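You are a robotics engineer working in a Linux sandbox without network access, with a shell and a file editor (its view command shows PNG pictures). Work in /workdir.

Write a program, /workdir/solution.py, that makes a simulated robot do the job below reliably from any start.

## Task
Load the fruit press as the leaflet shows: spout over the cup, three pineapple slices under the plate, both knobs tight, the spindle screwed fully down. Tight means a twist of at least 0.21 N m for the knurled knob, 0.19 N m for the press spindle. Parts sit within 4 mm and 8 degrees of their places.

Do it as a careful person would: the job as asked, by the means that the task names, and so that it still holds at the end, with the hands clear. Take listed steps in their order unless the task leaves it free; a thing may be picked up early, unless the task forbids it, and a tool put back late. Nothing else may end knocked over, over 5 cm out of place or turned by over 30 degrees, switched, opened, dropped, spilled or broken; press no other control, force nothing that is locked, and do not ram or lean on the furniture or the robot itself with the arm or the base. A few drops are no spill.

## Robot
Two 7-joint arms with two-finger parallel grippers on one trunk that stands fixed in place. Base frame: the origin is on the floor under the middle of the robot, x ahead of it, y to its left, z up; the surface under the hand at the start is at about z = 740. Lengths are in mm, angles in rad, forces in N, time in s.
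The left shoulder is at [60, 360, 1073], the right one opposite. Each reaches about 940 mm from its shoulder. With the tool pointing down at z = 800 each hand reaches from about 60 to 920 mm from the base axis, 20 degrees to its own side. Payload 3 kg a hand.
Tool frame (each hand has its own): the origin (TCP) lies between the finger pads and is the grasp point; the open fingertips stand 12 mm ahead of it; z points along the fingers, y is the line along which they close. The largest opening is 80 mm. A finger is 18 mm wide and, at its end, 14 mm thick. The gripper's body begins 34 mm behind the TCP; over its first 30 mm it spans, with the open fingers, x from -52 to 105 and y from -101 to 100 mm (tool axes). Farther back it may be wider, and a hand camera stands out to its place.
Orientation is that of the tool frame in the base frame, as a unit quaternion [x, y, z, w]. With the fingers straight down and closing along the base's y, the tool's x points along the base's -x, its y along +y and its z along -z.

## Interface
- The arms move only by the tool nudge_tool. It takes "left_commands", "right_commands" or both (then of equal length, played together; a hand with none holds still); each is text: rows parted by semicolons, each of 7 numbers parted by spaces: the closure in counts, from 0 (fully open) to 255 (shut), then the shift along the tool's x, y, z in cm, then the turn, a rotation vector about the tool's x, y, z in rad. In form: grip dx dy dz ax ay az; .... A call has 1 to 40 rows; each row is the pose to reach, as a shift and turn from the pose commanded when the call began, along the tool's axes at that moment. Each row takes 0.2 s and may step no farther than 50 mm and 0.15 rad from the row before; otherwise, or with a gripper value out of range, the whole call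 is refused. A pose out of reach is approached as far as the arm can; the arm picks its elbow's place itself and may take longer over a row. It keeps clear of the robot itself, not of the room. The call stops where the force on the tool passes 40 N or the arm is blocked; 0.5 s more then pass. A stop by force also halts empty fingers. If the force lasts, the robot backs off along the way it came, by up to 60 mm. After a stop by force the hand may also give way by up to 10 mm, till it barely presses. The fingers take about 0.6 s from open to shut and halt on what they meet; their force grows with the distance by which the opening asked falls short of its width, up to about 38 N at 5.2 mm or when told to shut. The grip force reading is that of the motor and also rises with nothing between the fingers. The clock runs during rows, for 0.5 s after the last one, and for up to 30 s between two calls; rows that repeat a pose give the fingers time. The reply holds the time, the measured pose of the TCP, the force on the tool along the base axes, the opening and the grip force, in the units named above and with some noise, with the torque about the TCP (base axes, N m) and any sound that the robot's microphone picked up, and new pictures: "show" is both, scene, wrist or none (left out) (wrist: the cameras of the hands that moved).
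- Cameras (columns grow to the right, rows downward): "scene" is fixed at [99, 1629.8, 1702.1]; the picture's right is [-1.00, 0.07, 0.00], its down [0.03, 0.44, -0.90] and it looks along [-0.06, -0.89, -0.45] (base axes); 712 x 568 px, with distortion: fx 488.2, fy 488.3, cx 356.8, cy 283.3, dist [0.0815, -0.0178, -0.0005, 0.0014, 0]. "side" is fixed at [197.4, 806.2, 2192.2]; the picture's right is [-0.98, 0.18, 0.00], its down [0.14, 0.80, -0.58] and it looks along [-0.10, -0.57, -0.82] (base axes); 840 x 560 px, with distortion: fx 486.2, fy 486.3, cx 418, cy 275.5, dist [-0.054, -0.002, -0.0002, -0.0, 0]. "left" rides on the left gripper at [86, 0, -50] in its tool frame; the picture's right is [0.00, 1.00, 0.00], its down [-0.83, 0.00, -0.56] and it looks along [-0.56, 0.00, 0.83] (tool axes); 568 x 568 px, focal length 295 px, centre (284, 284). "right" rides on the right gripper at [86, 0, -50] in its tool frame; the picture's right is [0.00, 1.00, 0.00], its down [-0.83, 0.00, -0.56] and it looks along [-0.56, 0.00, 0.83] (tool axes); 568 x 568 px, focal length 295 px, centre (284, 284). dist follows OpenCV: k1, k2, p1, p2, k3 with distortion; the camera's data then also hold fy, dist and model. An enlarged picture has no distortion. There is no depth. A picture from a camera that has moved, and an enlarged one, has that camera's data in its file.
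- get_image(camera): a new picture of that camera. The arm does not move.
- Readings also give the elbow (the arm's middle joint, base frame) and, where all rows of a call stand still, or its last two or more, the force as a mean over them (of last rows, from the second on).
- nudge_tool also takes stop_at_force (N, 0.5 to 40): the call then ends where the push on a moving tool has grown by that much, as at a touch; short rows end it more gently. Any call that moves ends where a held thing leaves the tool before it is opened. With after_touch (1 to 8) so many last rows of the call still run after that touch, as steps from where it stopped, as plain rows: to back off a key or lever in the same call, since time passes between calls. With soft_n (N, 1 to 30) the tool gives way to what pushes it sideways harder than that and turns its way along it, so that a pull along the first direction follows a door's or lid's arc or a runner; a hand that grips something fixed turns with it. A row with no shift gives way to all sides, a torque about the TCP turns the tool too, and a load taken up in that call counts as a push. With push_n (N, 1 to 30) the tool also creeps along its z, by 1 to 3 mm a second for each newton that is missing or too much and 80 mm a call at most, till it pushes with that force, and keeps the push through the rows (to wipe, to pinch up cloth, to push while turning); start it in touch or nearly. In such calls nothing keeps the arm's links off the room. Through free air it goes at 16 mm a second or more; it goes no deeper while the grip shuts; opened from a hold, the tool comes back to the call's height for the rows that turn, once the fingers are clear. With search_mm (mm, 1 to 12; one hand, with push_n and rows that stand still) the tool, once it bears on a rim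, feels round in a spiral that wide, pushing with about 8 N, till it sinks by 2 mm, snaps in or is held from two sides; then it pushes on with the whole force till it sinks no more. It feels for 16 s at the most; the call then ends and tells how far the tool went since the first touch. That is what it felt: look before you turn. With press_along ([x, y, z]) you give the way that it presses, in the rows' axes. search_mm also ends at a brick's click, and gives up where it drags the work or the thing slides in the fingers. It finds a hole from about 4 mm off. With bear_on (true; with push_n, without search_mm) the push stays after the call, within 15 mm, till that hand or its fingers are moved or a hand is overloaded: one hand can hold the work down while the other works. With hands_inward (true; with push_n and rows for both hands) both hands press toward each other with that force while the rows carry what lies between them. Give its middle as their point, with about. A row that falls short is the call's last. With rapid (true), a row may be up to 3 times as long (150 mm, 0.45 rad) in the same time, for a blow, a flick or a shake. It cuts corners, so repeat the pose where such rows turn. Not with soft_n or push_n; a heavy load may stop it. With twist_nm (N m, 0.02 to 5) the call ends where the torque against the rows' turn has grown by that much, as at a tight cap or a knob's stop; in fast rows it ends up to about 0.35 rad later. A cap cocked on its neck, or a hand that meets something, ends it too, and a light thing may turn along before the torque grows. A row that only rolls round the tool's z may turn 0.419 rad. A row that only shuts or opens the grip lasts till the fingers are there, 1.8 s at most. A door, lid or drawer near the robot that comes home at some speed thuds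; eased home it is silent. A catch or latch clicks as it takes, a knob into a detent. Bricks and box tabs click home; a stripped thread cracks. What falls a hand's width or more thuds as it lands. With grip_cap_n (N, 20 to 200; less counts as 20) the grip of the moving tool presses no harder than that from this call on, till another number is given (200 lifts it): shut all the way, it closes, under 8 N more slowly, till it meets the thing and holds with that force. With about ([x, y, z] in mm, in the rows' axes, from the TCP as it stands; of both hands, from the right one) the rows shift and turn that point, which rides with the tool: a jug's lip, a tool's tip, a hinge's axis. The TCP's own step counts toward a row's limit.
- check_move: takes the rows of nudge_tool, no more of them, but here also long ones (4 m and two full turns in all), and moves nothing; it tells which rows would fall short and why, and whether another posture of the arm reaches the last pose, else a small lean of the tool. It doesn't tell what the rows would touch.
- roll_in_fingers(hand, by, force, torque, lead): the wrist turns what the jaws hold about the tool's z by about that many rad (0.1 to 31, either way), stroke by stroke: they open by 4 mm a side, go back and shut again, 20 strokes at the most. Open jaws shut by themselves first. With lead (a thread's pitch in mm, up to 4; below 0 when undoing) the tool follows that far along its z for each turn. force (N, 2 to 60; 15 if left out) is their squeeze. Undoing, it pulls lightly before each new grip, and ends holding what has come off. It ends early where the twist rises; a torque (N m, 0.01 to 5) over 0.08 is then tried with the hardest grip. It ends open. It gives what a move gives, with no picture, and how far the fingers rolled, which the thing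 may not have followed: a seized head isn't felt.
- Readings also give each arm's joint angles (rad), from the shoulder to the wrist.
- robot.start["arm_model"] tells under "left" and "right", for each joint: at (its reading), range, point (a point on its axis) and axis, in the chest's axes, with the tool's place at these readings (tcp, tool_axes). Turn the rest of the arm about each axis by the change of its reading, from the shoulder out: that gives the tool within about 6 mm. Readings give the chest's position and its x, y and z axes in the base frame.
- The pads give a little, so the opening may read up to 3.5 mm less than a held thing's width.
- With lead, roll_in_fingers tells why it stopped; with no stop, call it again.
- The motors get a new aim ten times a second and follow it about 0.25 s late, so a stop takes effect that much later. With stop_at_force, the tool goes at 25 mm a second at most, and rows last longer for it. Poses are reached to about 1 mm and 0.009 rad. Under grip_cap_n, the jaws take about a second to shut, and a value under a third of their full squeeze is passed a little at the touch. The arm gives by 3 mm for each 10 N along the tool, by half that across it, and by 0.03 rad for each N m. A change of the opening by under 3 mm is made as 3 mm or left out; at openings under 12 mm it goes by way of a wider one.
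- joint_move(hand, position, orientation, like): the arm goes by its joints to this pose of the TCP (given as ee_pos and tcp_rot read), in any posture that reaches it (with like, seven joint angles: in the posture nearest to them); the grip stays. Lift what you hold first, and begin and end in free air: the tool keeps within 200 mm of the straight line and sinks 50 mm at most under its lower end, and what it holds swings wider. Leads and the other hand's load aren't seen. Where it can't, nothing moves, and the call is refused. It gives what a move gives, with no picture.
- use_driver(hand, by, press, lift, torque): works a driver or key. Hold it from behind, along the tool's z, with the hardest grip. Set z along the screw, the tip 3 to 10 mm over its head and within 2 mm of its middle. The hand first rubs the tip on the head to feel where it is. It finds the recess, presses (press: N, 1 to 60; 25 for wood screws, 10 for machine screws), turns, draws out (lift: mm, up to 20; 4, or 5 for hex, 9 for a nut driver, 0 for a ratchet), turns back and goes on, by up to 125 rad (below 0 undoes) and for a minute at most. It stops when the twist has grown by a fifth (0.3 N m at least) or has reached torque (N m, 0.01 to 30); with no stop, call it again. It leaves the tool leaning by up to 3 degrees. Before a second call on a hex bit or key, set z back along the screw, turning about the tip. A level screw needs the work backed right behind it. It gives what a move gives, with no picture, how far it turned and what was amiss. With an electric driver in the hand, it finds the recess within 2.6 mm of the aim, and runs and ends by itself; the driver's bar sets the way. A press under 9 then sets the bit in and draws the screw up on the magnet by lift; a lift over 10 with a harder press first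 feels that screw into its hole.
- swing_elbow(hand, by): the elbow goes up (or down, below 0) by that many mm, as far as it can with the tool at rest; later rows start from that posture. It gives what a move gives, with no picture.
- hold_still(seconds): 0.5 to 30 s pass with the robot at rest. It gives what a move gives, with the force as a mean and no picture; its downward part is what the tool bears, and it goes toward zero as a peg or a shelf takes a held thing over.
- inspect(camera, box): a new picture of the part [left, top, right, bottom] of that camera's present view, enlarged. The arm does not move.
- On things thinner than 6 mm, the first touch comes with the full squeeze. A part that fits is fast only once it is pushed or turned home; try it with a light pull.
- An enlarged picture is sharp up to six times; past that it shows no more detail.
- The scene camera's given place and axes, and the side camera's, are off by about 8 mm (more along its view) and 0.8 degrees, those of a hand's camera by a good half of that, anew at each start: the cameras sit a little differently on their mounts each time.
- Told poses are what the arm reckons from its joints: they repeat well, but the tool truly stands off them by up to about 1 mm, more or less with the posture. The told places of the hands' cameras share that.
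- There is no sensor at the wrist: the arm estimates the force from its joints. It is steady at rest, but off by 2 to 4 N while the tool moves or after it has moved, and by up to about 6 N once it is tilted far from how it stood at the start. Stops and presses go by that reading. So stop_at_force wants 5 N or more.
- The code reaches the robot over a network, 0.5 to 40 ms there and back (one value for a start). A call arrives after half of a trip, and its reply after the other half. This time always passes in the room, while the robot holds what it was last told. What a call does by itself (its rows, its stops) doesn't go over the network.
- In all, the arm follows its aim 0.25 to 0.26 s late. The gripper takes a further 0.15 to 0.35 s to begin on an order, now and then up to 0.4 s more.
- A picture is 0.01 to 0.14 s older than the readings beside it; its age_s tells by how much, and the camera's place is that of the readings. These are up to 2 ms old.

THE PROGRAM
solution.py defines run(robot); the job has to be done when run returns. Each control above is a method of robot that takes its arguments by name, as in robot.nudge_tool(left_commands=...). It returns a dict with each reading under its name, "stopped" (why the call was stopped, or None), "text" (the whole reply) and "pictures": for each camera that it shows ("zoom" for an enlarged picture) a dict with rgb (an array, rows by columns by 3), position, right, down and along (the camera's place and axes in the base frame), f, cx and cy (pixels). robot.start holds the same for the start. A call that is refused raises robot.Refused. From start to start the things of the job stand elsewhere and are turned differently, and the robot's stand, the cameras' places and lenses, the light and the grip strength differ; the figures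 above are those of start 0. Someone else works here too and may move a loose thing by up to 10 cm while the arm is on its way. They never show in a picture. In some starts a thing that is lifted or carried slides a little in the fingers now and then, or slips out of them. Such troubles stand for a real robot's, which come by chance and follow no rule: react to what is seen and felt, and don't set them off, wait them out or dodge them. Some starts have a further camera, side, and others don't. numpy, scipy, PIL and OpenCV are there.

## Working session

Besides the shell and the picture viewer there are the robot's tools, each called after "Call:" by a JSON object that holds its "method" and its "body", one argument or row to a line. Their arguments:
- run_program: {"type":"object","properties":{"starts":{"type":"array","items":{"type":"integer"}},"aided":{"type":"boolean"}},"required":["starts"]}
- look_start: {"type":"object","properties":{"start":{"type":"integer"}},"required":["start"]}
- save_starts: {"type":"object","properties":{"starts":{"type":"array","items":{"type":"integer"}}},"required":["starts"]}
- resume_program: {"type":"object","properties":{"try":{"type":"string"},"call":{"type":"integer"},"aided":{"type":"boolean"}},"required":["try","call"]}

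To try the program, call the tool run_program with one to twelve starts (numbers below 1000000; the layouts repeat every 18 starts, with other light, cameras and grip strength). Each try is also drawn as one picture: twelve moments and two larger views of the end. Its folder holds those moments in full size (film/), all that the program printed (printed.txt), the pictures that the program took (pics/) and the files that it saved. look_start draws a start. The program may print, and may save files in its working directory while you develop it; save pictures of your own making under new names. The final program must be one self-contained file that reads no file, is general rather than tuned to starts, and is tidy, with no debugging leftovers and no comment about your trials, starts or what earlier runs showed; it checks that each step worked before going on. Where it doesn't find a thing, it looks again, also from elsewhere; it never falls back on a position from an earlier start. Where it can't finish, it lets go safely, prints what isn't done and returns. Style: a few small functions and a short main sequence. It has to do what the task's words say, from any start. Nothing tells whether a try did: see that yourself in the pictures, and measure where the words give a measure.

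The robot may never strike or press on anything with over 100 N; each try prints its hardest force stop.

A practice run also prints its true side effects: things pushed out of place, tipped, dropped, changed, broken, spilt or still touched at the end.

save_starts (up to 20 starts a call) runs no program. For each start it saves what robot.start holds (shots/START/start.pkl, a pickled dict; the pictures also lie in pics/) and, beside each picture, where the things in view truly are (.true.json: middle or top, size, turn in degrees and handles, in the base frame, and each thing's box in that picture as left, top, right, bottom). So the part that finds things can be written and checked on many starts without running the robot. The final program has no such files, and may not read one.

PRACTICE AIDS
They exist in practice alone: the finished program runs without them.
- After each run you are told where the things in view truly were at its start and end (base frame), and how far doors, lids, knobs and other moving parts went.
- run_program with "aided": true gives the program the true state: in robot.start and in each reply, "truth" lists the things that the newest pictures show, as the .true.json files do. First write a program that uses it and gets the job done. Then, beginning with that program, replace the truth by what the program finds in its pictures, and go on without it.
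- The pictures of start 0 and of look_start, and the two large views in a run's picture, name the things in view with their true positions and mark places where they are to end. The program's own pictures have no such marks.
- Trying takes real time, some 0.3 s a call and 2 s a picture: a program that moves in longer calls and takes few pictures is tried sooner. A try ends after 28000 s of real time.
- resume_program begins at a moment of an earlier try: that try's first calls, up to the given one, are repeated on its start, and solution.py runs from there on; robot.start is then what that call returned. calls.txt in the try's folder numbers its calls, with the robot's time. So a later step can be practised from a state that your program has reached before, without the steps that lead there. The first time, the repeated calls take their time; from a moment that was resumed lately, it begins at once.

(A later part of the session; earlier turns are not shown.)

```bash
cd /workdir; cat src/a_head.py src/b_shapes.py
```

```text
"""Load the fruit press: cup, pan, sleeve, three slices, plate, crossbar, two knobs, spindle.

Lengths are in mm, poses are 4 x 4 matrices in the base frame. Every thing is modelled as a few
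prisms, which serve both to fit it to the hand cameras' pictures and to keep the hands off it.
"""
import contextlib
import functools
import itertools
from collections import namedtuple

import cv2
import numpy as np
from scipy.optimize import least_squares
from scipy.spatial.transform import Rotation

X, Y, Z = np.eye(3)
DOWN = np.diag([-1., 1, -1, 1])             # fingers down, camera on the robot's side
CAMERA = np.array([86., 0, -50])            # the hand camera's nominal place in the tool frame


class Failed(Exception):
    """A step that can't be done."""


class Retry(Exception):
    """A step that went wrong and is worth another try."""


# ---------------------------------------------------------------- poses

def shift(*xyz):
    T = np.eye(4)
    T[:3, 3] = np.hstack(xyz)
    return T


def turn(axis, degrees):
    T = np.eye(4)
    T[:3, :3] = Rotation.from_rotvec(np.multiply(axis, degrees), degrees=True).as_matrix()
    return T


def rotvec(T):
    return Rotation.from_matrix(T[:3, :3]).as_rotvec(degrees=True)


def carry(T, points):
    return points @ T[:3, :3].T + T[:3, 3]


def unit(v):
    return v / (norm(v, axis=-1, keepdims=True) + 1e-12)


def swing(a, b):
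    """The smallest turn that takes direction a to direction b, as a rotation vector."""
    return unit(np.cross(a, b) + 1e-9 * X) * np.degrees(np.arccos(np.clip(a @ b, -1, 1)))


def tilt(T):
    return norm(swing(Z, T[:3, 2]))


def bearing(v):
    return np.degrees(np.arctan2(v[1], v[0]))


def at_height(T, z):
    return shift(0, 0, z - T[2, 3]) @ T


def level(T, point=np.zeros(3)):
    """The pose set upright by a turn about a point of its own."""
    pivot = carry(T, point)
    return shift(pivot) @ turn(swing(T[:3, 2], Z), 1) @ shift(-pivot) @ T


inv, norm = np.linalg.inv, np.linalg.norm


# ---------------------------------------------------------------- shapes

class Prism:
    """The hull of some circles (x, y, radius), from height low to high; flat ones are mere outlines."""

    def __init__(self, low, high, *circles, bore=0):
        ring = np.exp(2j * np.pi * (np.arange(40) + .5) / 40)
        spots = np.concatenate([x + 1j * y + r * ring for x, y, r in circles])
        corners = spots[cv2.convexHull(np.float32(np.c_[spots.real, spots.imag]), returnPoints=False)[:, 0]]
        sides = np.roll(corners, -1) - corners
        self.low, self.high, self.circles, self.bore = low, high, circles, bore
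        self.corners = np.c_[corners.real, corners.imag, 0 * sides.real]
        self.normals = np.r_[unit(np.c_[sides.imag, -sides.real, 0 * sides.real]), [Z, -Z]]
        self.limits = np.r_[(self.normals[:-2] * self.corners).sum(1), high, -low]
        run = np.r_[0, np.cumsum(abs(sides))]
        line = np.interp(np.linspace(0, run[-1], int(5 * run[-1] ** .5), False), run, np.r_[corners, corners[0]])
        ahead = (np.roll(line, -1) - np.roll(line, 1)) / 2
        if bore:
            line, ahead = np.r_[line, bore * line / abs(line)], np.r_[ahead, ahead]
        self.points = np.vstack([np.c_[line.real, line.imag, 0 * line.real + z] for z in {low, high}])
        self.tangents = np.vstack([np.c_[ahead.real, ahead.imag, 0 * line.real] for z in {low, high}])

    def placed(self, T):
        """A copy at the upright pose T; only one that stays on the axis keeps its bore."""
        circles = [(*carry(T, np.array([x, y, 0]))[:2], r) for x, y, r in self.circles]
        return Prism(self.low + T[2, 3], self.high + T[2, 3], *circles, bore=self.bore * (norm(T[:2, 3]) < 5))

    def sides(self, eye):
        """Points on the two upright lines of the silhouette, each with its tangent."""
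        facing = self.normals[:-2] @ eye > self.limits[:-2]
        heights, step = np.linspace(self.low, self.high, int(3 * (self.high - self.low) ** .5), False, True)
        points = (self.corners[facing != np.roll(facing, 1), None] + np.outer(heights + step / 2, Z)).reshape(-1, 3)
        return np.c_[points, 0 * points + step * Z]

    def entry(self, starts, ways, margin):
        """How far the rays run till they meet the prism, grown by the margin."""
        rate = ways @ self.normals.T + 1e-9
        t = (self.limits + margin - starts @ self.normals.T) / rate
        near, far = np.where(rate < 0, t, 0).max(1), np.where(rate > 0, t, np.inf).min(1)
        met = near < far
        if self.bore:
            met &= np.max([np.hypot(*(starts + d[:, None] * ways).T[:2]) for d in (near, far)], 0) > self.bore - margin
        return np.where(met, near, np.inf)


def disc(low, high, radius, x=0, y=0, bore=0):
    return Prism(low, high, (x, y, radius), bore=bore)


def block(low, high, xs, ys, radius=.5):
    inner = lambda a, b: (min(a, b) + radius, max(a, b) - radius)
    return Prism(low, high, *[(x, y, radius) for x in inner(*xs) for y in inner(*ys)])


# Where the fingers shut (along that pose's y), on what width, how much higher they may, and from which sides.
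Grip = namedtuple('Grip', 'pose width slack ways', defaults=[range(0, 180, 15)])


class Kind:
    """A sort of thing. Its key point has the colour and rests at the heights that `rests` gives with each
    tilt, the likely ones first; `period` is the turn after which it looks the same (0: round). It counts as
    seen from the score `least` on. `releases` are the tilts at which to put it down on the table, the best first."""

    def __init__(self, name, prisms, key=(0, 0, 0), colour=None, period=0, rests=(), releases=(), grips=(), least=.5):
        self.name, self.prisms, self.key, self.colour = name, prisms, np.array(key, float), colour
        self.period, self.rests, self.grips, self.least = period, rests or [(0, key[2])], grips, least
        self.releases = releases or [lean for lean, _ in self.rests]
        self.points = np.vstack([p.points for p in prisms])
        self.tangents = np.vstack([p.tangents for p in prisms])
        self.solids = [p for p in prisms if p.high > p.low]
        self.middle = (self.points.min(0) + self.points.max(0)) / 2
        self.size = norm(self.points - self.middle, axis=1).max()


class Thing:
    def __init__(self, kind, pose):
        self.kind, self.pose, self.score, self.grip, self.alarms = kind, pose, 0, None, 0

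    @property
    def key(self):
        return carry(self.pose, self.kind.key)

    @property
    def points(self):
        return carry(self.pose, self.kind.points)

    def settle(self):
        """Take a slight tilt for noise; a round thing gets its x axis along its tilt."""
        if tilt(self.pose) < (7 if self.kind is KNOB else 3):
            self.pose = level(self.pose, self.kind.key)
        if not self.kind.period:
            self.pose = shift(self.pose[:3, 3]) @ turn(Z, bearing(self.pose[:3, 2])) @ turn(Y, tilt(self.pose))

    def entry(self, starts, ways, margin=0):
        starts, ways = carry(inv(self.pose), starts), np.broadcast_to(ways @ self.pose[:3, :3], starts.shape)
        near = norm(np.cross(self.kind.middle - starts, ways), axis=1) < self.kind.size + 2 * abs(margin)
        out = np.full(len(starts), np.inf)
        if near.any():
            out[near] = np.min([p.entry(starts[near], ways[near], margin) for p in self.kind.solids], 0)
        return out


def entry(things, starts, ways, margin=0):
    return np.min([np.full(len(starts), np.inf)] + [t.entry(starts, ways, margin) for t in things], 0)


BOTH = (-1, 1)
FRAME = Kind('frame', [
    Prism(0, 11, *[(s * x, y, r) for s in BOTH for x, y, r in ((90.5, -29, 4), (78.3, 44.6, 16), (65, 58.5, 16), (34, -118, 16))]),
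    disc(12, 51, 47), disc(51, 55.7, 58), disc(12, 17.7, 29.5, y=-92), disc(17.7, 17.7, 26.4, y=-92),
    *[disc(56, 64, 3.5, 54 * np.cos(a), 54 * np.sin(a)) for a in np.radians([45, 135, 240, 300])],
    *[p for s in BOTH for p in (disc(12, 23, 10, 68 * s), disc(23, 152, 7, 68 * s), disc(152, 176.5, 4, 68 * s))]],
    (0, 0, 56), 'green', 360, least=.33)
TRAY = Kind('tray', [block(0, 4, (-128, 128), (-118, 118), 14), block(10, 10, (-130, 130), (-120, 120), 14)],
            (0, 0, 4), 'red', 180)
BOARD = Kind('board', [block(0, 10, (-120, 120), (-110, 110)), block(10, 50, (-21, 21), (53, 95), 2),
                       disc(50, 50, 7.8, y=74), *[block(10, 20, (s * 35, s * 45), (-24, 24)) for s in BOTH]],
             (0, -60, 10), 'wood', 360, least=.35)
CUP = Kind('cup', [disc(0, 38, 23.6), disc(38, 40.3, 26.3, bore=23.5)], (0, 0, 20),
           rests=[(0, 20), (87, 25), (180, 20)], releases=(0, 15, 87),
           grips=[Grip(shift(36 * Z), 51, 8), Grip(shift(18 * Z), 47.5, 6)])
PAN = Kind('pan', [disc(0, 22, 50, bore=47), disc(0, 4, 47), disc(8, 8, 29), block(0, 12.5, (-10.6, 10.6), (-78, -49))],
           (0, 0, 11), period=360, rests=[(0, 11), (180, 11)], releases=(0, 30, 55),
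           grips=[Grip(shift(0, -64, 14) @ turn(Z, 90), 21, 4, [0]), Grip(shift(0, -66, 4) @ turn(Z, 90), 21, 4, [0])])
SLEEVE = Kind('sleeve', [disc(0, 70, 35.2, bore=32.2)], (0, 0, 35), rests=[(0, 35), (90, 35)], releases=(0, 15, 90),
              grips=[Grip(shift(64 * Z), 70, 8)])
SLICE = Kind('slice', [disc(0, 16.5, 28.3), disc(16.6, 16.6, 7.3)], (0, 0, 16.5), 'yellow',
             grips=[Grip(shift(20 * Z), 54, 3)])
PLATE = Kind('plate', [disc(0, 4, 31), disc(5, 22, 11)], (0, 0, 4),
             rests=[(0, 4), (11, 10), (138, 21), (180, 18)], releases=(0, 30, 55, 138, 120, 180),
             grips=[Grip(shift(22 * Z), 21, 4), Grip(shift(2 * Z), 62, 5)])
BAR = Kind('crossbar', [Prism(0, 13.8, (70, 0, 14), (-76.7, 6.7, 7.3), (-76.7, -6.7, 7.3)),
                        disc(14, 19.8, 13.5, bore=9.1), *[disc(14, 14, 4.7, 68 * s) for s in BOTH]],
           (36, 0, 14), 'green', 360, rests=[(0, 24), (0, 14), (180, 6)], releases=(0, 30, 55),
           grips=[Grip(shift(14 * Z), 28, 5, [0]), Grip(shift(5 * Z), 28, 5, [0])])
KNOB = Kind('knob', [disc(0, 7, 9), disc(7, 17.2, 14.6), disc(18, 18, 4.1), disc(0, 0, 4.1)], (0, 0, 12.5), 'dark',
            rests=[(0, 12.5), (53, 14.5), (90, 14.5), (180, 5.5)], releases=(0, 20, 53, 73, 90, 110, 180), least=.45,
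            grips=[Grip(shift(13 * Z), 29, 11)])
SPINDLE = Kind('spindle', [disc(0, 13, 5.7), disc(13, 62, 7), disc(62, 70, 11), disc(70, 87, 26), disc(88, 90, 7)],
               (0, 0, 79), 'red', rests=[(72, 27.5), (65, 27.5), (79, 27), (180, 11)], least=.32,
               grips=[Grip(shift(79 * Z), 53, 9), Grip(shift(46 * Z), 14, 6), Grip(shift(36 * Z), 14, 6),
                      Grip(shift(25, 0, 78.5) @ turn(Y, 90) @ turn(Z, 90), 17.5, 3, range(120, 241, 15))])

BODY = Kind('gripper', [block(-60, -34, (-24, 24), (-101, 101)), block(-112, -60, (-32, 32), (-103, 103)),
                        block(-81, -45, (-52, -30), (-17, 17)), block(-82, -49, (75, 111), (-14, 14)),
                        block(-100, -68, (30, 80), (-8, 8)), block(-160, -118, (-35, 35), (-93, -40)), disc(-280, -112, 50)])
WRIST = Kind('wrist', [disc(-65, 65, 70)])


@functools.cache
def hand(width):
    fingers = [block(low, high, (-x, x), (s * (width / 2 + inner), s * (width / 2 + outer))) for s in BOTH
               for low, high, x, inner, outer in ((-6, 12, 9, 0, 14), (-15, -6, 10, 5, 21), (-34, -15, 11, 12, 31))]
    return Kind('hand', fingers + [block(-45, -34, (-21, 21), (-100, 100))])
```

```bash
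cd /workdir; cat src/c_vision.py
```

```text
# ---------------------------------------------------------------- seeing

HUES = {'red': (0, 14, .4), 'wood': (31, 11, .25), 'yellow': (50, 12, .3), 'green': (135, 40, .12)}
# How far a fit may shift a thing (mm) and turn it (degrees).
LYING, FLAT, FREE = (5, 5, .1, .1, .1, 5), (5, 5, 5, .1, .1, 5), (5, 5, 5, 8, 8, 8)


class View:
    """A hand camera's picture."""

    def __init__(self, arm, picture):
        self.arm, self.rgb, self.f = arm, picture['rgb'], picture['f']
        self.centre = np.array([picture['cx'], picture['cy']]) - .5
        self.told = shift(carry(arm.pose, CAMERA))
        axes = np.c_[picture['right'], picture['down'], picture['along']]
        self.told[:3, :3] = Rotation.from_matrix(axes).as_matrix()
        self.tool, self.width, self.cache = arm.pose, arm.width, {}
        self.held = {arm.load: Thing(arm.load.kind, arm.load.pose)} if arm.load else {}

    @property
    def pose(self):
        return self.told @ self.arm.mount

    def pixels(self, points):
        q = carry(inv(self.pose), points)
        return q[..., :2] / np.maximum(q[..., 2:], 1) * self.f + self.centre

    def scale(self, point):
        """Pixels to the mm at that point."""
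        return self.f / max(carry(inv(self.pose), point)[2], 1)

    def shows(self, points, things=()):
        if 'clear' not in self.cache:
            self.cache['clear'] = np.full(self.rgb.shape[:2], 255, np.uint8)
            for prism in hand(round(self.width)).solids:
                outline = cv2.convexHull(np.int32(self.pixels(carry(self.tool, prism.points))))
                cv2.fillConvexPoly(self.cache['clear'], outline, 0)
        seen = sample(self.cache['clear'], self.pixels(points))[:, 0] > 252
        things, ways = [self.held.get(t, t) for t in things], self.pose[:3, 3] - points[seen]
        seen[seen] = entry(things, points[seen], unit(ways), -.4) > norm(ways, axis=1)
        return seen

    def edges(self, thing, others, most=2000):
        """Some of the thing's visible edge points, the edges' normals in the picture, and their lengths."""
        kind, eye = thing.kind, carry(inv(thing.pose), self.pose[:3, 3])
        rows = np.vstack([np.c_[kind.points, kind.tangents], *[p.sides(eye) for p in kind.solids]])
        rows = rows[::len(rows) // most + 1]
        points, tangents = carry(thing.pose, rows[:, :3]), rows[:, 3:] @ thing.pose[:3, :3].T
        seen = self.shows(points, [thing, *others])
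        along = self.pixels(points[seen] + tangents[seen]) - self.pixels(points[seen])
        return points[seen], unit(along)[:, ::-1] * [1, -1], norm(along, axis=1)

    def field(self, blur, points):
        """Strength of the edges at these points by direction (as doubled angles), up to 1, at that blur in pixels."""
        level = max(round(2 * np.log2(blur)), 0)
        if level not in self.cache:
            blur = 2 ** (level / 2)
            image = cv2.GaussianBlur(np.sqrt(np.float32(self.rgb) + 10), (0, 0), .8 * blur)
            gx, gy = (cv2.Sobel(image, -1, *d, ksize=1) * blur for d in ((1, 0), (0, 1)))
            xx, yy, xy = (gx * gx).sum(2), (gy * gy).sum(2), (gx * gy).sum(2)
            floor = .03 + 2 * np.median((xx + yy)[::4, ::4])
            self.cache[level] = np.int16(1e4 * np.dstack([xx - yy, 2 * xy]) / (xx + yy + floor)[..., None])
        return sample(self.cache[level], self.pixels(points)) / np.float32(1e4)

    def mask(self, colour):
        flat = self.rgb[::4, ::4].reshape(-1, 3) + 1.
        grey = np.median(flat[np.ptp(flat, axis=1) <= .25 * flat.max(1)], 0)
        image = cv2.GaussianBlur(np.float32(self.rgb) / np.float32(grey), (0, 0), 1)
        hue, depth, light = cv2.split(cv2.cvtColor(image, cv2.COLOR_RGB2HSV))
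        if colour == 'dark':
            return np.float32((light < .7) & (depth < .4))
        middle, spread, least = HUES[colour]
        return np.float32((abs((hue - middle + 180) % 360 - 180) < spread) & (depth > least))


def sample(image, pixels):
    flat = np.float32(pixels).reshape(-1, 1, 2)
    parts = [cv2.remap(image, flat[i:i + 30000], None, cv2.INTER_LINEAR) for i in range(0, len(flat), 30000)]
    return np.vstack(parts).reshape(*pixels.shape[:-1], -1)


def scores(thing, views, others, offsets=np.zeros((1, 3)), blur=.6, most=2000):
    """How well the pictures bear out the thing's edges, for each offset of it."""
    total, count = np.zeros(len(offsets)), thing.kind.size * min(most / len(thing.kind.points), 1)
    for view in views:
        points, normals, lengths = view.edges(thing, others, most)
        if len(points):
            scale, (nx, ny) = view.scale(thing.key), normals.T
            found = view.field(blur * scale, points + offsets[:, None])
            total += (found[..., 0] * (nx * nx - ny * ny) + found[..., 1] * 2 * nx * ny) @ lengths / scale
            count += lengths.sum() / scale
    return total / count


def edge_rows(view, thing, others, reach):
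    """For each edge point: how it moves with the thing, how far off the picture has it, and how clearly."""
    points, normals, _ = view.edges(thing, others)
    if not len(points):
        return np.zeros((0, 8))
    scale = view.scale(thing.key)
    reach, blur = max(reach * scale, 1.5), max(reach * scale / 4, .7)
    steps = np.linspace(-reach, reach, 17)
    spots = view.pixels(points)[:, None] + steps[:, None] * normals[:, None]
    image = cv2.GaussianBlur(np.float32(view.rgb) ** .75, (0, 0), blur)
    half = blur * .7 * normals[:, None]
    slope = norm(sample(image, spots + half) - sample(image, spots - half), axis=2)
    left, mid, right = slope[:, :-2], slope[:, 1:-1], slope[:, 2:]
    merit = ((mid >= left) & (mid > right)) * mid / (mid + 4) * np.exp(-(steps[1:-1] / reach) ** 2)
    best = np.arange(len(points)), merit.argmax(1)
    between = ((left - right) / np.minimum(left + right - 2 * mid, -1e-6))[best].clip(-1, 1) * reach / 16
    moves = np.stack([((view.pixels(points + d) - view.pixels(points)) * normals).sum(1) for d in np.eye(3)], 1)
    turns = np.radians(np.cross(points - thing.key, moves))
    weight = merit[best] / max(1, .4 * scale) ** 2
    off = steps[1:-1][best[1]] + between
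    return np.c_[moves, turns, off, weight / (1 + (2.5 * off / reach) ** 2)]


def fit(thing, views, others, loose=FREE, reaches=(3, 2, 1.4, 1, 1), around=0, axes=np.eye(3)):
    """Move the thing onto its edges in the pictures, after trying places that far around; gives its score."""
    others = [t for t in others if t is not thing]
    if around:
        offsets = grid(np.zeros(3), around, max(around / 10, 1))
        thing.pose = shift(offsets[scores(thing, views, others, offsets, max(around / 14, .7), 300).argmax()]) @ thing.pose
    axes = np.kron(np.eye(2), axes)
    moved, stiff = np.zeros(6), axes * 4 / np.square(loose) @ axes.T
    for reach in reaches:
        rows = np.vstack([np.zeros(8)] + [edge_rows(view, thing, others, reach) for view in views])
        J, off, weight = rows[:, :6], rows[:, 6], rows[:, 7]
        step = np.linalg.solve(J.T * weight @ J + stiff, J.T * weight @ off - stiff @ moved)
        thing.pose = shift(thing.key + step[:3]) @ turn(step[3:], 1) @ shift(-thing.key) @ thing.pose
        moved += step
    thing.score = scores(thing, views, others)[0]
    return thing.score


def grid(middle, reach, step):
    xs, ys = (np.arange(-(r // step), r // step + 1) * step for r in np.broadcast_to(reach, 2))
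    return middle + np.stack(np.meshgrid(xs, ys, [0.]), -1).reshape(-1, 3)


def nearest(views, point, count=4):
    return sorted((v for v in views if v.shows(point[None])[0]), key=lambda v: -v.scale(point))[:count]


def coloured(views, points, kind):
    """Whether the pictures show the kind's colour round these points."""
    (votes, seen), span = np.zeros((2, len(points))), min(kind.size / 2, 25)
    for view in views:
        shown, size = view.shows(points), int(span * view.f / max(view.pose[2, 3] - points[0, 2], 50)) + 1
        votes += shown * sample(cv2.blur(view.mask(kind.colour), (size, size)), view.pixels(points))[:, 0]
        seen += shown
    return votes > np.maximum(.3 * seen, min(len(views) / 3, 1))


def guesses(kind, views, others, spots, rest, step):
    """The best poses, with their scores, for a kind of thing in that resting state on each patch of the spots."""
    lean, height = rest
    if kind.colour:
        spots = spots[coloured(views, spots + height * Z, kind)]
    headings = range(0, 360, 20 if kind is KNOB else 60 if lean < 20 else 12) if lean % 180 else \
        range(0, kind.period, 10) if kind.period and kind is not PAN else [0]
    patches = np.unique(spots[:, :2] // (40 * step), axis=0, return_inverse=True)[1]
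    for patch in np.unique(patches):
        here = spots[patches == patch]
        centre = here.mean(0)
        close = nearest(views, centre + height * Z)
        for heading in headings:
            pose = shift(centre + height * Z) @ turn(Z, heading) @ turn(Y, lean) @ shift(-kind.key)
            values = scores(Thing(kind, pose), close, [], here - centre, .7 * step, 100)
            for _ in range(3):
                best = values.argmax()
                yield values[best], Thing(kind, shift(here[best] - centre) @ pose)
                values[norm(here - here[best], axis=1) < kind.size] = -1


def home_in(thing, views, others, step, turns):
    """Shift and turn a rough guess on the table, in ever finer steps, to where it scores best."""
    for level in (1, 2, 4):
        offsets = grid(np.zeros(3), step / level, step / level / 2)
        poses = [shift(thing.key) @ turn(Z, a) @ shift(-thing.key) @ thing.pose for a in turns]
        values = np.array([scores(Thing(thing.kind, T), views, others, offsets, max(step / level / 2, 1), 150) for T in poses])
        best, offset = np.unravel_index(values.argmax(), values.shape)
        thing.pose, turns = shift(offsets[offset]) @ poses[best], np.array([-2.5, 0, 2.5]) / level


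def search(kind, views, others, middle, reach, rests, count=1):
    """The best matches for a kind of thing that rests within reach of a place on the table."""
    step = np.clip(kind.size / 12, 2.5, 9)
    spots = grid(middle, reach, step)
    flats = [t for t in others if t.kind in (TRAY, BOARD) or t.kind is FRAME and len(rests) > 1]
    flats = [t for t in flats if t.kind.colour != kind.colour or len(rests) > 1]
    for flat in flats:
        spots[flat.entry(spots, Z) < 1, 2] = middle[2] + flat.kind.solids[0].high
    spots = spots[entry([t for t in others if t not in flats], spots + 2 * Z, Z) > 9]
    found = [guess for rest in rests for guess in guesses(kind, views, others, spots, rest, step)]
    found, tried = [thing for _, thing in sorted(found, key=lambda f: -f[0])], []
    while found and len(tried) < 4 + 3 * count:
        thing = found[0]
        found = [t for t in found if norm(t.key - thing.key) > kind.size / 2 or angle(t, thing) > 30]
        close = nearest(views, thing.key, 5)
        home_in(thing, close, others, step, range(0, 360, 10) if kind is PAN else (-5, 0, 5))
        fit(thing, close, others, FREE, (4, 3, 2, 2, 1.5, 1))
        tried.append(thing)
        if kind is BAR:
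            tried.append(Thing(kind, thing.pose @ turn(Z, 180)))
            fit(tried[-1], close, others)
    chosen = []
    for thing in sorted(tried, key=lambda t: -t.score):
        if all(norm(thing.key - t.key) > kind.size for t in chosen + others if t.kind is kind):
            chosen.append(thing)
    return chosen[:count]


def angle(a, b):
    """How differently two things of a kind are turned, as far as it can be seen."""
    between = inv(a.pose) @ b.pose
    return norm(rotvec(between)) if a.kind.period else tilt(between)


def matches(views):
    """Features that two of the pictures share: the pictures' numbers and the rays in the camera's axes."""
    sift, features, pairs = cv2.SIFT_create(1500, contrastThreshold=.015, enable_precise_upscale=True), [], []
    for view in views:
        keys, marks = sift.detectAndCompute(cv2.cvtColor(view.rgb, cv2.COLOR_RGB2GRAY), None)
        features.append((np.array([[*(k.pt - view.centre) / view.f, 1] for k in keys]), marks))
    for i, j in itertools.combinations(range(len(views)), 2):
        for a, b in cv2.BFMatcher().knnMatch(features[i][1], features[j][1], k=2):
            rays = features[i][0][a.queryIdx], features[j][0][a.trainIdx]
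            if a.distance < .72 * b.distance and norm(rays[0] - rays[1]) > .06:
                pairs.append((i, j, *rays))
    return map(np.array, zip(*pairs))


def pad_corner(views, side):
    """The outer corner of an open finger's black pad: a view, the corner's place, and its pixel there."""
    image = cv2.GaussianBlur(np.float32(np.median([v.rgb for v in views], 0)) ** .75, (0, 0), .7)
    view, known, steps = views[0], np.array([8.8, 49.2 * side, 9.6]), np.arange(-3.5, 3.5, .1)
    edges = [(side * Y, -Z), (Z, -side * Y)]

    def light(places, along):
        spots = carry(view.tool, places[:, None] + np.arange(2, 7)[:, None] * along)
        return sample(image, view.pixels(spots)).mean((1, 2)) + 1

    places = known + np.roll(grid(np.zeros(3), 16, .5), 1, axis=1)
    contrasts = [light(places + across, along) / light(places - across, along) for across, along in edges]
    seen = places[np.min(contrasts, 0).argmax()]
    for across, along in edges * 2:
        rise = np.gradient(light(seen + steps[:, None] * across, along)).clip(0)
        seen = seen + across * np.average(steps, weights=rise ** 4 + 1e-12)
    return view, carry(view.tool, known), view.pixels(carry(view.tool, seen))


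def calibrate(views):
    """Find how the hand cameras sit on their mounts, from the fingers and from features that they see
    from several poses. Gives the features' places."""
    i, j, first, second = matches(views)
    arms = list(dict.fromkeys(view.arm for view in views))
    corners = [pad_corner([v for v in views if v.arm is arm], side) for arm in arms for side in BOTH]

    def rays(x):
        for arm, m in zip(arms, x.reshape(-1, 6)):
            arm.mount = shift(m[:3] * 3) @ turn(m[3:], .4)
        T = np.array([view.pose for view in views])
        a, b = np.einsum('nij,nj->ni', T[i, :3, :3], first), np.einsum('nij,nj->ni', T[j, :3, :3], second)
        return T[i, :3, 3], T[j, :3, 3] - T[i, :3, 3], a, b

    def misses(x):
        _, base, a, b = rays(x)
        na, nb = np.cross(base, a), np.cross(base, b)
        pads = [np.tile(view.pixels(place) - pixel, 100) for view, place, pixel in corners]
        return np.hstack([views[0].f * (na * b).sum(1) / np.sqrt((na * na + nb * nb).sum(1)), *pads, .3 * x])

    x = np.zeros(6 * len(arms))
    for scale in (10, 3, 1, .4):
        x = least_squares(misses, x, loss='cauchy', f_scale=scale).x
    start, base, a, b = rays(x)
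    across = np.cross(a, b)
    places = start + a * ((np.cross(base, b) * across).sum(1) / (across * across).sum(1))[:, None]
    return places[(abs(misses(x)[:len(i)]) < 1) & (norm(across, axis=1) > .15)]


def leaflet(places, table):
    """The leaflet on its stand, as a slab through the features that lie in one leaning plane."""
    places, best = places[(places[:, 2] > table + 15) & (places[:, 2] < table + 400)], []
    for a, b, c in np.random.default_rng(0).choice(places, (2000 * (len(places) > 0), 3)):
        normal = unit(np.cross(b - a, c - a))
        members = places[abs((places - a) @ normal) < 4]
        if .3 < abs(normal[2]) < .8 and len(members) > len(best):
            best = members
    if len(best) < 40:
        return []
    middle = np.median(best, 0)
    normal = np.linalg.svd(best - middle, full_matrices=False)[2][2]
    normal *= np.sign(normal[2])
    pose = shift(middle) @ turn(Z, bearing(normal)) @ turn(Y, np.degrees(np.arccos(normal[2])))
    local = carry(inv(pose), best)
    low, high = np.percentile(local[:, 1], (2, 98))
    spare = max((420 - high + low) / 2, 0) + 20
    foot = (table - middle[2]) / pose[2, 0]
    return [Thing(Kind('leaflet', [block(-40, 4, (foot - 340, foot), (low - spare, high + spare))]), pose)]


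def bare_spots(views, middle):
    """Places on the table with no edges round them in any picture, and the room that each has."""
    spots = grid(middle, (300, 600), 10)
    busy, seen = np.ones((2, len(spots)))
    for view in views:
        shown = view.shows(spots)
        busy += shown * norm(view.field(2, spots), axis=1)
        seen += shown
    room = 10 * cv2.distanceTransform(np.pad(np.uint8(busy < .5 * seen).reshape(121, 61), 1), cv2.DIST_L2, 5)
    return np.c_[spots, room[1:-1, 1:-1].ravel()]
```

```bash
cd /workdir; cat src/d_arm.py src/f_dev.py
```

```text
# ---------------------------------------------------------------- arms

SPAN = 715          # from shoulder to wrist, a little short of where the elbow snaps through


class Arm:
    def __init__(self, robot, side):
        self.robot, self.side, self.sign = robot, side, 1 if side == 'left' else -1
        self.shoulder = np.add(robot.start['chest position'], robot.start['arm_model'][side]['point'][0])
        self.park = shift(400, 450 * self.sign, 1080) @ DOWN
        self.posture = robot.start[side + '_joint angles']
        self.mount, self.grip = np.eye(4), 0
        self.load = self.hold = None            # the thing in the fingers, and the tool's pose in its frame
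        self.origin = None                      # the pose from which the load was taken
        self.seeming = None                     # the load's pose in the tool's frame, as the camera has it
        self.read(robot.start)

    def read(self, reply, goal=None):
        """Note the readings, and the commanded pose from which the next rows count."""
        self.pose = shift(reply[self.side + '_ee_pos'])
        self.pose[:3, :3] = Rotation.from_quat(reply[self.side + '_tcp_rot']).as_matrix()
        self.width, self.joints, self.aim = reply[self.side + '_width'], reply[self.side + '_joint angles'], self.pose
        self.weight = -reply[self.side + '_contact_force'][2]
        trace(self, goal)  # dev
        if goal is not None and not reply['stopped']:
            miss = inv(goal) @ self.pose
            if norm(miss[:3, 3]) < 2.5 and norm(rotvec(miss)) < 1.5:
                self.aim = goal @ shift(miss[:3, 3] / 4) @ turn(rotvec(miss), 1 / 4)
        if self.load:
            self.load.pose = self.pose @ inv(self.hold)
        return reply['stopped']

    def wrist(self, T):
        """Roughly where the wrist joint stands with the tool at T (one pose or many)."""
        along = T[..., :3, 2]
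        behind = T[..., :3, 3] - 207 * along
        return behind + 88 * unit(np.cross(along, np.cross(self.shoulder - behind, along)))

    def strain(self, T):
        """How awkward the poses are for this arm; infinite where they are out of its range."""
        out, z, x = T[..., :3, 3] - self.shoulder, T[..., :3, 2], T[..., :3, 0]
        flat = x[..., :2] - z[..., :2] * x[..., 2:] / (z[..., 2:] - 1.000001)
        heading = np.degrees(np.arctan2(-flat[..., 1], -flat[..., 0]) - np.arctan2(out[..., 1], out[..., 0]))
        heading = abs((heading + 45 * self.sign + 180) % 360 - 180)
        lean, span = np.degrees(np.arccos(-z[..., 2].clip(-1, 1))), norm(self.wrist(T) - self.shoulder, axis=-1)
        cost = (heading / 90) ** 2 + (lean / 20) ** 2 + ((span - span.clip(330, 580)) / 50) ** 2
        return np.where((heading < 158) & (lean < 80) & (span < SPAN - 1), cost, np.inf)

    def angles(self, T):
        """Position, lean and heading, the heading counted within the wrist's range."""
        lean = swing(-Z, T[:3, 2])
        middle = bearing(T[:3, 3] - self.shoulder) - 45 * self.sign
        heading = bearing((turn(lean, -1) @ T @ DOWN)[:3, 0])
        return np.r_[T[:3, 3], lean, (heading - middle + 180) % 360 - 180 + middle]

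    def within(self, T):
        """The pose, drawn toward the shoulder where it would overstretch the arm."""
        out = self.wrist(T) - self.shoulder
        excess = norm(out[:2]) - np.sqrt(max(SPAN ** 2 - out[2] ** 2, 0))
        return shift(-max(excess, 0) * unit(out[:2]), 0) @ T

    def path(self, poses, step, degrees):
        out = []
        for a, b in itertools.pairwise([self.angles(T) for T in [self.aim, *poses]]):
            turned = norm((b - a)[3:6]) + abs(b - a)[6]
            n = int(max(norm((b - a)[:3]) / step, turned / degrees)) + 1
            out += [shift(v[:3]) @ turn(v[3:6], 1) @ turn(Z, v[6]) @ DOWN for v in np.linspace(a, b, n + 1)[1:]]
        return [self.within(T) for T in out]

    def rows(self, poses):
        rows, last = [], np.zeros(3)
        for T in poses:
            D = inv(self.aim) @ T
            w = np.radians(rotvec(D))
            last = min(w, w - 2 * np.pi * unit(w), key=lambda v: norm(v - last))
            rows.append('%d %.3f %.3f %.3f %.5f %.5f %.5f' % (self.grip, *D[:3, 3] / 10, *last))
        return {self.side + '_commands': ';'.join(rows)}

    def reaches(self, *poses):
        try:
            text = self.robot.check_move(**self.rows(self.path(poses, 400, 60)))['text']
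            if 'every row is in reach' not in text: print(self.side, 'from', self.angles(self.aim), 'to', self.angles(poses[-1]), '%.1f' % self.strain(poses[-1]), len(self.path(poses, 400, 60)), text, file=open('reach.txt', 'a'))  # dev
            return 'every row is in reach' in text
        except self.robot.Refused:
            return False

    def move(self, *poses, step=45, **options):
        """Go through the poses; tells why the arm stopped early, if it did."""
        path = self.path(poses, step, 8)
        path.append(path[-1])
        for i in range(0, len(path), 40):
            part = path[i:i + 40]
            stopped = self.read(self.robot.nudge_tool(**self.rows(part), **options), part[-1])
            if stopped:
                log('   stop', self.side, stopped, self.pose[:3, 3], 'of', part[-1][:3, 3], 'w', self.width)  # dev
                return stopped

    def go(self, *poses, **options):
        stopped = self.move(*poses, **options)
        if stopped:
            raise Retry(stopped)

    def lift(self, by):
        """Go straight up; a load that is stuck is given up, so that it doesn't drag the press along."""
        for part in (7, by - 7) if self.load else (by,):
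            self.go(shift(0, 0, part) @ self.aim, step=10)
            if self.load and self.weight > 12:
                self.load = None
                raise Retry('it is stuck')

    def lower(self, T, step):
        """Feel the way straight down to T; tells by how much the hand stopped short."""
        for force in (6, 10):
            if not self.move(T, step=step, stop_at_force=force) or self.pose[2, 3] < T[2, 3] + 2.5 or self.lost():
                break
        return self.pose[2, 3] - T[2, 3]

    def lost(self):
        return self.load and abs(self.width - self.load.grip.width) > 5

    def open_to(self, width, **options):
        self.grip = round(255 * (1 - min(width, 80) / 80))
        self.read(self.robot.nudge_tool(**self.rows([self.aim]), **options), self.aim)

    def cramped(self):
        """Whether the elbow has drifted far to a side or has snapped through."""
        return abs(self.joints[2]) > .7 or self.joints[3] < .5

    def unwind(self):
        """Take the parking pose in a posture like the one at the start."""
        place, quaternion = self.park[:3, 3].tolist(), Rotation.from_matrix(self.park[:3, :3]).as_quat().tolist()
        log('  unwind', self.side, self.joints)  # dev
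        with contextlib.suppress(self.robot.Refused):
            self.read(self.robot.joint_move(hand=self.side, position=place, orientation=quaternion, like=self.posture))
        log('  unwound', self.joints)  # dev

    def twist(self, by, lead, torque):
        """Turn the screw between the fingers; tells whether it was stopped by that torque."""
        stopped = self.read(self.robot.roll_in_fingers(hand=self.side, by=by, lead=lead, torque=torque))
        log('  roll', torque, stopped, DEV['last'].get('fingers rolled'), DEV['last'].get('strokes'), self.pose[:3, 3], self.width)  # dev
        self.grip = round(255 * (1 - self.width / 80))
        return 'torque' in (stopped or '')

    def look(self):
        view = View(self, self.robot.get_image(camera=self.side)['pictures'][self.side])
        keep(view)  # dev
        return view


import pickle, time  # dev
DEV = {}  # dev
np.set_printoptions(precision=1, suppress=True, linewidth=200)  # dev
def dev_start(robot, bench):  # dev
    DEV.update(bench=bench, t=0, n=0, truth=[], t0=time.time())  # dev
    class Spy:  # dev
        def __getattr__(s, name):  # dev
            f = getattr(robot, name)  # dev
            if name in ('start', 'Refused'): return f  # dev
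            def g(**k):  # dev
                DEV['n'] += 1  # dev
                r = f(**k)  # dev
                DEV['last'] = r; DEV['t'] = r.get('time', DEV['t']); DEV['truth'] = r.get('truth') or DEV['truth']  # dev
                if r.get('stopped') or r.get('sound'): open('texts.txt', 'a').write('%d %s\n' % (DEV['n'], r['text']))  # dev
                return r  # dev
            return g  # dev
    bench.robot = Spy()  # dev
    for a in bench.arms: a.robot = bench.robot  # dev
def log(*a):  # dev
    print('%4d %4.0f' % (DEV.get('n', 0), DEV.get('t', 0)), *a, file=open('log.txt', 'a') if 'n' in DEV else None)  # dev
def said(t):  # dev
    s = '%s %.2f %s t%.1f' % (t.kind.name, t.score, t.key, tilt(t.pose))  # dev
    m = carry(t.pose, t.kind.middle)  # dev
    tr = [x for x in DEV.get('truth', []) if t.kind.name in x['name']]  # dev
    if tr:  # dev
        x = min(tr, key=lambda x: norm(m - x['centre']))  # dev
        s += ' [err %s t%d]' % (m - x['centre'], x['tilt'])  # dev
    return s  # dev
def delta(arm, a, b):  # dev
    R = arm.pose[:3, :3]  # dev
    return np.r_[(a.key - b.key) @ R, rotvec(a.pose @ inv(b.pose)) @ R]  # dev
def keep(v):  # dev
    b = DEV['bench']  # dev
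    pickle.dump(dict(n=DEV['n'], side=v.arm.side, pose=v.tool, width=v.width, told=v.told, f=v.f, centre=v.centre, mount=v.arm.mount, table=b.table, truth=DEV['truth'],  # dev
        load=b.things.index(v.arm.load) if v.arm.load else None, things=[(t.kind.name, t.pose) for t in b.things]), open('views.pkl', 'ab'))  # dev
def trace(arm, goal):  # dev
    if 'n' in DEV: print(DEV['n'], arm.side, arm.angles(arm.pose), arm.joints, arm.width, DEV['last'].get(arm.side + '_contact_force'), 'miss %.1f' % norm((goal - arm.pose)[:3, 3]) if goal is not None else '', file=open('trace.txt', 'a'))  # dev
```

```bash
cd /workdir; sed -n 1,330p src/e_job.py
```

```text
# ---------------------------------------------------------------- the bench

# Lookout poses of the left hand (x, y, z, heading, lean); the right hand's are their mirror images.
LOOKOUTS = [(500, 400, 1060, 0, 20), (620, 420, 1020, -75, 5), (640, 300, 1020, 70, 25), (600, 200, 1040, 20, 38),
            (470, 120, 1000, -10, -12), (660, 60, 1010, -100, 22), (560, 40, 1000, 25, 10)]
MIDDLE, EXTENT = np.array([610., -50, 0]), (280, 650)       # the part of the table that they overlook
STOCK = [(FRAME, 1), (TRAY, 1), (BOARD, 1), (BAR, 1), (SLICE, 3), (PAN, 1), (SLEEVE, 1), (CUP, 1),
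         (SPINDLE, 1), (KNOB, 2), (PLATE, 1)]


class Bench:
    """What stands on the table, and how the hands look at it and keep clear of it."""

    def __init__(self, robot):
        self.robot, self.arms = robot, [Arm(robot, 'left'), Arm(robot, 'right')]
        self.things, self.table, self.spots = [], 740, None
        self.room = 8                           # the gap between an open finger and what it is to take
        self.doubted = []                       # things that may no longer be where they were seen
        self.blocked = []                       # grasps that the hand could not get to

    def all(self, kind):
        return [t for t in self.things if t.kind is kind]

    def besides(self, thing):
        return [t for t in self.things if t is not thing]

    def place(self, seat):
        """The pose of a seat that is given in the frame's axes."""
        return level(self.all(FRAME)[0].pose @ seat)

    def opening(self, thing):
        return min(thing.grip.width + 2 * self.room, 80)

    def on_frame(self, thing):
        frame, = self.all(FRAME)
        return bool(thing.kind.grips) and np.isfinite(frame.entry(thing.key[None], -Z)[0])

    def loose(self):
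        """The parts that still lie about."""
        loads = [arm.load for arm in self.arms]
        return [t for t in self.things if t.kind.grips and t not in loads and not self.on_frame(t)]

    def rise(self, arm, T, width=80, spare=0):
        """How far the hand at T has to be raised to clear all things. With room to spare, it and its load
        also clear any loose part wherever that may have been moved to."""
        things = self.besides(arm.load)
        points = np.vstack([np.zeros(3)] + [t.points for t in things])
        floor = max([self.table] + [t.points[:, 2].max() for t in (self.loose() if spare else [])])
        movers = [(BODY, T, self.room / 2), (WRIST, shift(arm.wrist(T)), self.room)]
        if width is not None:
            movers.append((hand(round(width)), T, self.room / 5))
        if spare and arm.load:
            movers.append((arm.load.kind, T @ inv(arm.hold), 0))
        need = 0
        for kind, pose, margin in movers:
            own = carry(pose, kind.points)
            gap = min(entry(things, own + 1000 * Z, -Z, margin + spare).min(),
                      Thing(kind, pose).entry(points - 1000 * Z, Z, margin + spare).min())
            need = max(need, 1000 - gap, floor + margin + spare - own[:, 2].min())
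        return need

    def cleared(self, arm, T, width=80, spare=0):
        return shift(0, 0, self.rise(arm, T, width, spare)) @ T

    def park(self, arm):
        if norm((arm.aim - arm.park)[:3, 3]) > 30:
            self.cross(arm, arm.park)
        if arm.cramped():
            arm.unwind()

    def make_way(self, arm=None):
        for other in self.arms:
            if other is not arm:
                self.park(other)

    def reaches(self, arm, *poses):
        self.make_way(arm)
        if arm.cramped() and not arm.load:
            self.park(arm)
        return arm.reaches(*poses)

    def cross(self, arm, T):
        """Go up, across at a height that is free, and down to T."""
        height = max(arm.aim[2, 3], T[2, 3])
        height += max(self.rise(arm, at_height(P, height), arm.width, 14) for P in [arm.aim, *arm.path([T], 35, 15)])
        corners = [at_height(P, height) for P in (arm.aim, T) if P[2, 3] < height - 1]
        arm.go(*[P for P in corners for _ in range(2)], T)

    def travel(self, arm, T):
        self.make_way(arm)
        self.cross(arm, T)

    def above(self, arm, T):
        """Come to stand straight over T, no lower than the hand is now."""
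        self.travel(arm, at_height(T, arm.aim[2, 3]))
        if norm((arm.pose - T)[:2, 3]) > 1:
            arm.go(at_height(T, arm.aim[2, 3]))
        if norm((arm.pose - T)[:2, 3]) > 2.5:
            arm.go(shift(0, 0, 30) @ T, step=5, stop_at_force=8)

    def survey(self):
        views = []
        for arm in self.arms:
            arm.open_to(80)
            for x, y, z, heading, lean in LOOKOUTS:
                T = shift(x, y * arm.sign, z) @ turn(Z, heading * arm.sign) @ turn(Y, lean) @ DOWN
                if self.reaches(arm, T):
                    self.travel(arm, T)
                    views.append(arm.look())
        return views

    def take_stock(self):
        views = self.survey()
        places = calibrate(views)
        self.table = np.median(places[abs(places[:, 2] - self.table) < 8, 2])
        self.things = leaflet(places, self.table)
        self.spots = bare_spots(views, MIDDLE - 50 * X + self.table * Z)
        for kind, count in STOCK:
            rests = kind.rests[:{KNOB: 4, PLATE: 2}.get(kind, 1)]
            found = search(kind, views, self.things, MIDDLE + self.table * Z, EXTENT, rests, count)
            found += [Thing(kind, shift(MIDDLE + self.table * Z)) for _ in range(count - len(found))]
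            for thing in found:
                thing.settle()
                if kind is FRAME and thing.score > kind.least:
                    self.table = thing.pose[2, 3]
                if kind in (TRAY, BOARD):
                    thing.pose = at_height(thing.pose, self.table)
                    fit(thing, views, self.things, LYING, around=8)
                log(' stock', said(thing))  # dev
            self.things += [t for t in found if kind not in (TRAY, BOARD) or t.score > kind.least]
        frame, = self.all(FRAME)
        self.locate(frame)
        for thing in self.besides(frame):
            thing.pose = shift(0, 0, frame.pose[2, 3] - self.table) @ thing.pose
        self.table = frame.pose[2, 3]

    def views_of(self, thing, distance):
        """Pictures of the thing from two sides, by the hand that sees it best."""
        points, options = thing.points[::3], []
        for heading, lean in itertools.product(range(0, 360, 30), (-10, 10, 35)):
            T = shift(thing.key) @ turn(Z, heading) @ turn(Y, lean) @ DOWN @ shift(0, 0, -distance)
            ways = unit(carry(T, CAMERA) - points)
            hidden = np.isfinite(entry(self.besides(thing), points, ways, -.4))[np.isinf(thing.entry(points, ways, -.4))]
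            options += [(arm.strain(T) / 2 + 12 * hidden.mean(), arm, T, unit(ways.mean(0))) for arm in self.arms]
        views = []
        while options and len(views) < 2:
            options.sort(key=lambda option: option[0])
            cost, arm, T, way = options.pop(0)
            if np.isfinite(cost) and self.reaches(arm, T := self.cleared(arm, T, spare=16)):
                if arm.grip:
                    arm.open_to(80)
                self.travel(arm, T)
                views.append(arm.look())
                options = [(c + norm(rotvec(inv(T) @ P)) / 90, a, P, w) for c, a, P, w in options if a is arm and w @ way < .92]
        return views

    def track(self, thing, views, reach, seat=None):
        """Follow the thing in the pictures, searching round its last place if it isn't plainly there."""
        kind, others = thing.kind, self.besides(thing)
        found = [Thing(kind, thing.pose)]
        fit(found[0], views, others, around=5)
        if seat is not None:
            found.append(Thing(kind, seat))
            found[1].score = fit(found[1], views, others, LYING, (1.5, 1, 1), around=5) + .1
        doubtful = max(t.score for t in found) < kind.least + .12
        if doubtful or kind is KNOB and not self.on_frame(thing):
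            middle = MIDDLE if reach is EXTENT else thing.key * [1, 1, 0]
            found += search(kind, views, others, middle + self.table * Z, reach if doubtful else 10, kind.rests)
        best = max(found, key=lambda t: t.score)
        log('  track', said(best), 'moved', best.key - thing.key, 'scores', [round(float(t.score), 2) for t in found])  # dev
        thing.score = best.score
        if best.score >= kind.least:
            thing.pose = best.pose
        return best.score >= kind.least

    def track_frame(self, views, reach):
        """Follow the frame, and with it the things that stand on it."""
        frame, = self.all(FRAME)
        riders = [t for t in self.things if self.on_frame(t) and all(t is not arm.load for arm in self.arms)]
        others, old = [t for t in self.besides(frame) if t not in riders], level(frame.pose, FRAME.key)

        def carried(pose):
            return [Thing(t.kind, level(pose, FRAME.key) @ inv(old) @ t.pose) for t in riders]

        found = [Thing(FRAME, old)]
        if fit(found[0], views, others + riders, around=5) < FRAME.least + .1:
            middle = MIDDLE if reach is EXTENT else frame.key * [1, 1, 0]
            prisms = [p.placed(inv(old) @ t.pose) for t in riders if tilt(t.pose) < 10 for p in t.kind.prisms]
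            whole = Kind('loaded frame', FRAME.prisms + prisms, FRAME.key, period=360)
            for guess in search(whole, views, others, middle + self.table * Z, reach, whole.rests):
                found.append(Thing(FRAME, shift(guess.key - frame.key) @ old))
                home_in(found[-1], views, others + carried(found[-1].pose), 6, range(-180, 180, 5))
                fit(found[-1], views, others + carried(found[-1].pose))
        best = max(found, key=lambda t: t.score)
        log('  track', said(best), 'moved', best.key - frame.key, 'scores', [round(float(t.score), 2) for t in found])  # dev
        frame.score = best.score
        if best.score >= FRAME.least:
            for rider, moved in zip(riders, carried(best.pose)):
                rider.pose = moved.pose
            frame.pose = best.pose
        return best.score >= FRAME.least

    def locate(self, thing, seat=None):
        """Find the thing from close by; where it is missing, look from farther off, then over the whole table."""
        misses = 0
        for _ in range(8):
            views = self.survey() if misses == 2 else self.views_of(thing, (80 + thing.kind.size, 220)[misses])
            reach, likely = (120, 220, EXTENT)[misses], None
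            if seat is not None and self.on_frame(thing) and self.track_frame(views, reach):
                likely = self.place(seat)
            before = thing.key
            if self.track_frame(views, reach) if thing.kind is FRAME else self.track(thing, views, reach, likely):
                thing.settle()
                if not misses and norm(thing.key - before) < 20:
                    return self.notice(views, thing)
                misses = 0
            elif (misses := misses + 1) > 2:
                break
        raise Failed("can't find the " + thing.kind.name)

    def notice(self, views, known):
        """Doubt every loose part near the known one whose place looks empty, unless it often did so."""
        for thing in [t for t in self.loose() if 0 < norm(t.key - known.key) < 260 and t.alarms < 2]:
            others = self.besides(thing)
            in_view = np.mean([view.shows(thing.points[::3], others) for view in views]) > .3
            if in_view and fit(Thing(thing.kind, thing.pose), views, others, FLAT, around=4) < .6 * thing.kind.least:
                log('  doubt', said(thing))  # dev
                self.doubted.append(thing)
                thing.alarms += 1

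    def look_again(self, known):
        """Find the doubted things anew; one that stays hidden is searched for once more when its turn comes."""
        done = [known]
        while fresh := [t for t in self.doubted if t not in done]:
            done.append(fresh[0])
            with contextlib.suppress(Failed):
                self.locate(fresh[0])
        self.doubted = []

    def sight(self, arm, T):
        """Two pictures from either side of T: seen thus, the camera's errors are alike at every grasp and seat."""
        sides = [T @ shift(0, 32 * side, 0) for side in BOTH]
        height = max(self.cleared(arm, P, arm.width, 16)[2, 3] for P in (T, *sides))
        views = []
        for P in sorted(sides, key=lambda P: norm((P - arm.aim)[:3, 3])):
            self.travel(arm, at_height(P, height))
            views.append(arm.look())
        return views


# ---------------------------------------------------------------- planning

def holds(grip, leans):
    """The tool's poses in a thing's frame."""
    return np.array([turn(Z, way) @ grip.pose @ turn(Z, flip) @ turn(Y, lean) @ DOWN
                     for way in grip.ways for flip in (0, 180) for lean in leans])


def easiest(bench, thing, arms, options, goals):
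    """The least awkward arm, hold and goal with which the thing can be taken and put down, if there are any."""
    kind, held, known = thing.kind, arms[0].load is thing, {}

    def checked(arm, T, width, slack):
        key = arm, width, *np.round(T.ravel(), 1)
        if key not in known:
            P = bench.cleared(arm, T, width)
            known[key] = P if P[2, 3] - T[2, 3] <= slack and bench.reaches(arm, shift(0, 0, 30) @ P, P) else None
        return known[key]

    costs = np.array([arm.strain(goals[:, None] @ options) + (0 if held else arm.strain(thing.pose @ options)) for arm in arms])
    costs += 2 * (1 + options[:, 2, 2]) + 8 * (kind is PAN) * (options[:, 1, 0] > 0)
    for T in bench.blocked:
        costs += 6 * (norm((thing.pose @ options - T) * [50, 50, 50, 1], axis=(1, 2)) < 30)
    slack = thing.grip.slack * (1.3 - bench.room / 10)
    for index in np.argsort(costs, axis=None)[:(costs < 30).sum()]:
        a, g, h = np.unravel_index(index, costs.shape)
        arm = arms[a]
        grasp = arm.pose if held else checked(arm, thing.pose @ options[h], bench.opening(thing), slack)
        if grasp is not None:
            hold, load, arm.load = inv(thing.pose) @ grasp, arm.load, thing
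            end = checked(arm, goals[g] @ hold, thing.grip.width + 7, 4 if kind is SLICE else 1.5)
            arm.load = load
            if end is not None:
                log('  plan', arm.side, 'cost %.1f' % costs[a, g, h], 'room', bench.room, 'w', thing.grip.width, 'pick', arm.angles(grasp), 'put', arm.angles(end), len(known))  # dev
                return arm, options[h], goals[g]


def plan(bench, thing, goals, grips, leans):
    """How to bring the thing to one of the goals, with as much room round the hand as there is."""
    carrier = [arm for arm in bench.arms if arm.load is thing]
    choices = itertools.product([thing.grip] if carrier else grips, (8, 5, 3))
    for thing.grip, bench.room in sorted(choices, key=lambda choice: choice[1] < 5):
        options = carrier[0].hold[None] if carrier else holds(thing.grip, leans)
        if way := easiest(bench, thing, carrier or bench.arms, options, np.array(goals)):
            return way
    log('  no plan')  # dev


def plan_aside(bench, thing):
    """A plan to put the thing on a bare spot in easy reach of both hands, as nearly upright as can be."""
    kind = thing.kind
    spots = bench.spots[bench.spots[:, 3] > min(kind.size + 25, bench.spots[:, 3].max() - 1)]
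    points = np.vstack([t.points[::5] for t in bench.besides(thing)])
    room = np.minimum(spots[:, 3], norm(spots[:, None, :2] - points[:, :2], axis=2).min(1)).clip(0, kind.size + 90)
    spot = spots[(room - .15 * norm(spots[:, :2] - [480, -100], axis=1)).argmax()]
    for lean in kind.releases:
        T = turn(kind.grips[0].pose[:3, 1], lean) @ shift(-kind.middle)
        foot = shift(spot[:2], bench.table - carry(T, kind.points)[:, 2].min())
        goals = [foot @ turn(Z, heading) @ T for heading in (range(-60, 61, 15) if lean > 60 else range(0, 360, 15))]
        if way := plan(bench, thing, goals, kind.grips, range(-180, 180, 10)):
            return way


def lies_flat(bench, thing):
    """Whether all of the thing lies over one surface, at the tilt that it has there."""
    over = np.isfinite(entry(bench.besides(thing), thing.points, -Z))
    return over.all() == over.any() and abs(tilt(thing.pose) - thing.kind.rests[0][0]) < 4


def plan_seat(bench, thing, goal):
    """A plan to seat the thing, in a hold that suits its fit and lets the camera see it go in."""
    if thing.kind is SPINDLE and not lies_flat(bench, thing):
        return None                             # propped up, its tilt is too unsure to aim its tip
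    goals = [goal @ turn(Z, a) for a in range(0, 1 if thing.kind.period else 360, 15)]
    leans = {KNOB: range(-20, 21, 10), SPINDLE: range(-50, 1, 10)}.get(thing.kind, range(-40, 41, 10))
    return plan(bench, thing, goals, thing.kind.grips[:1], leans)
```

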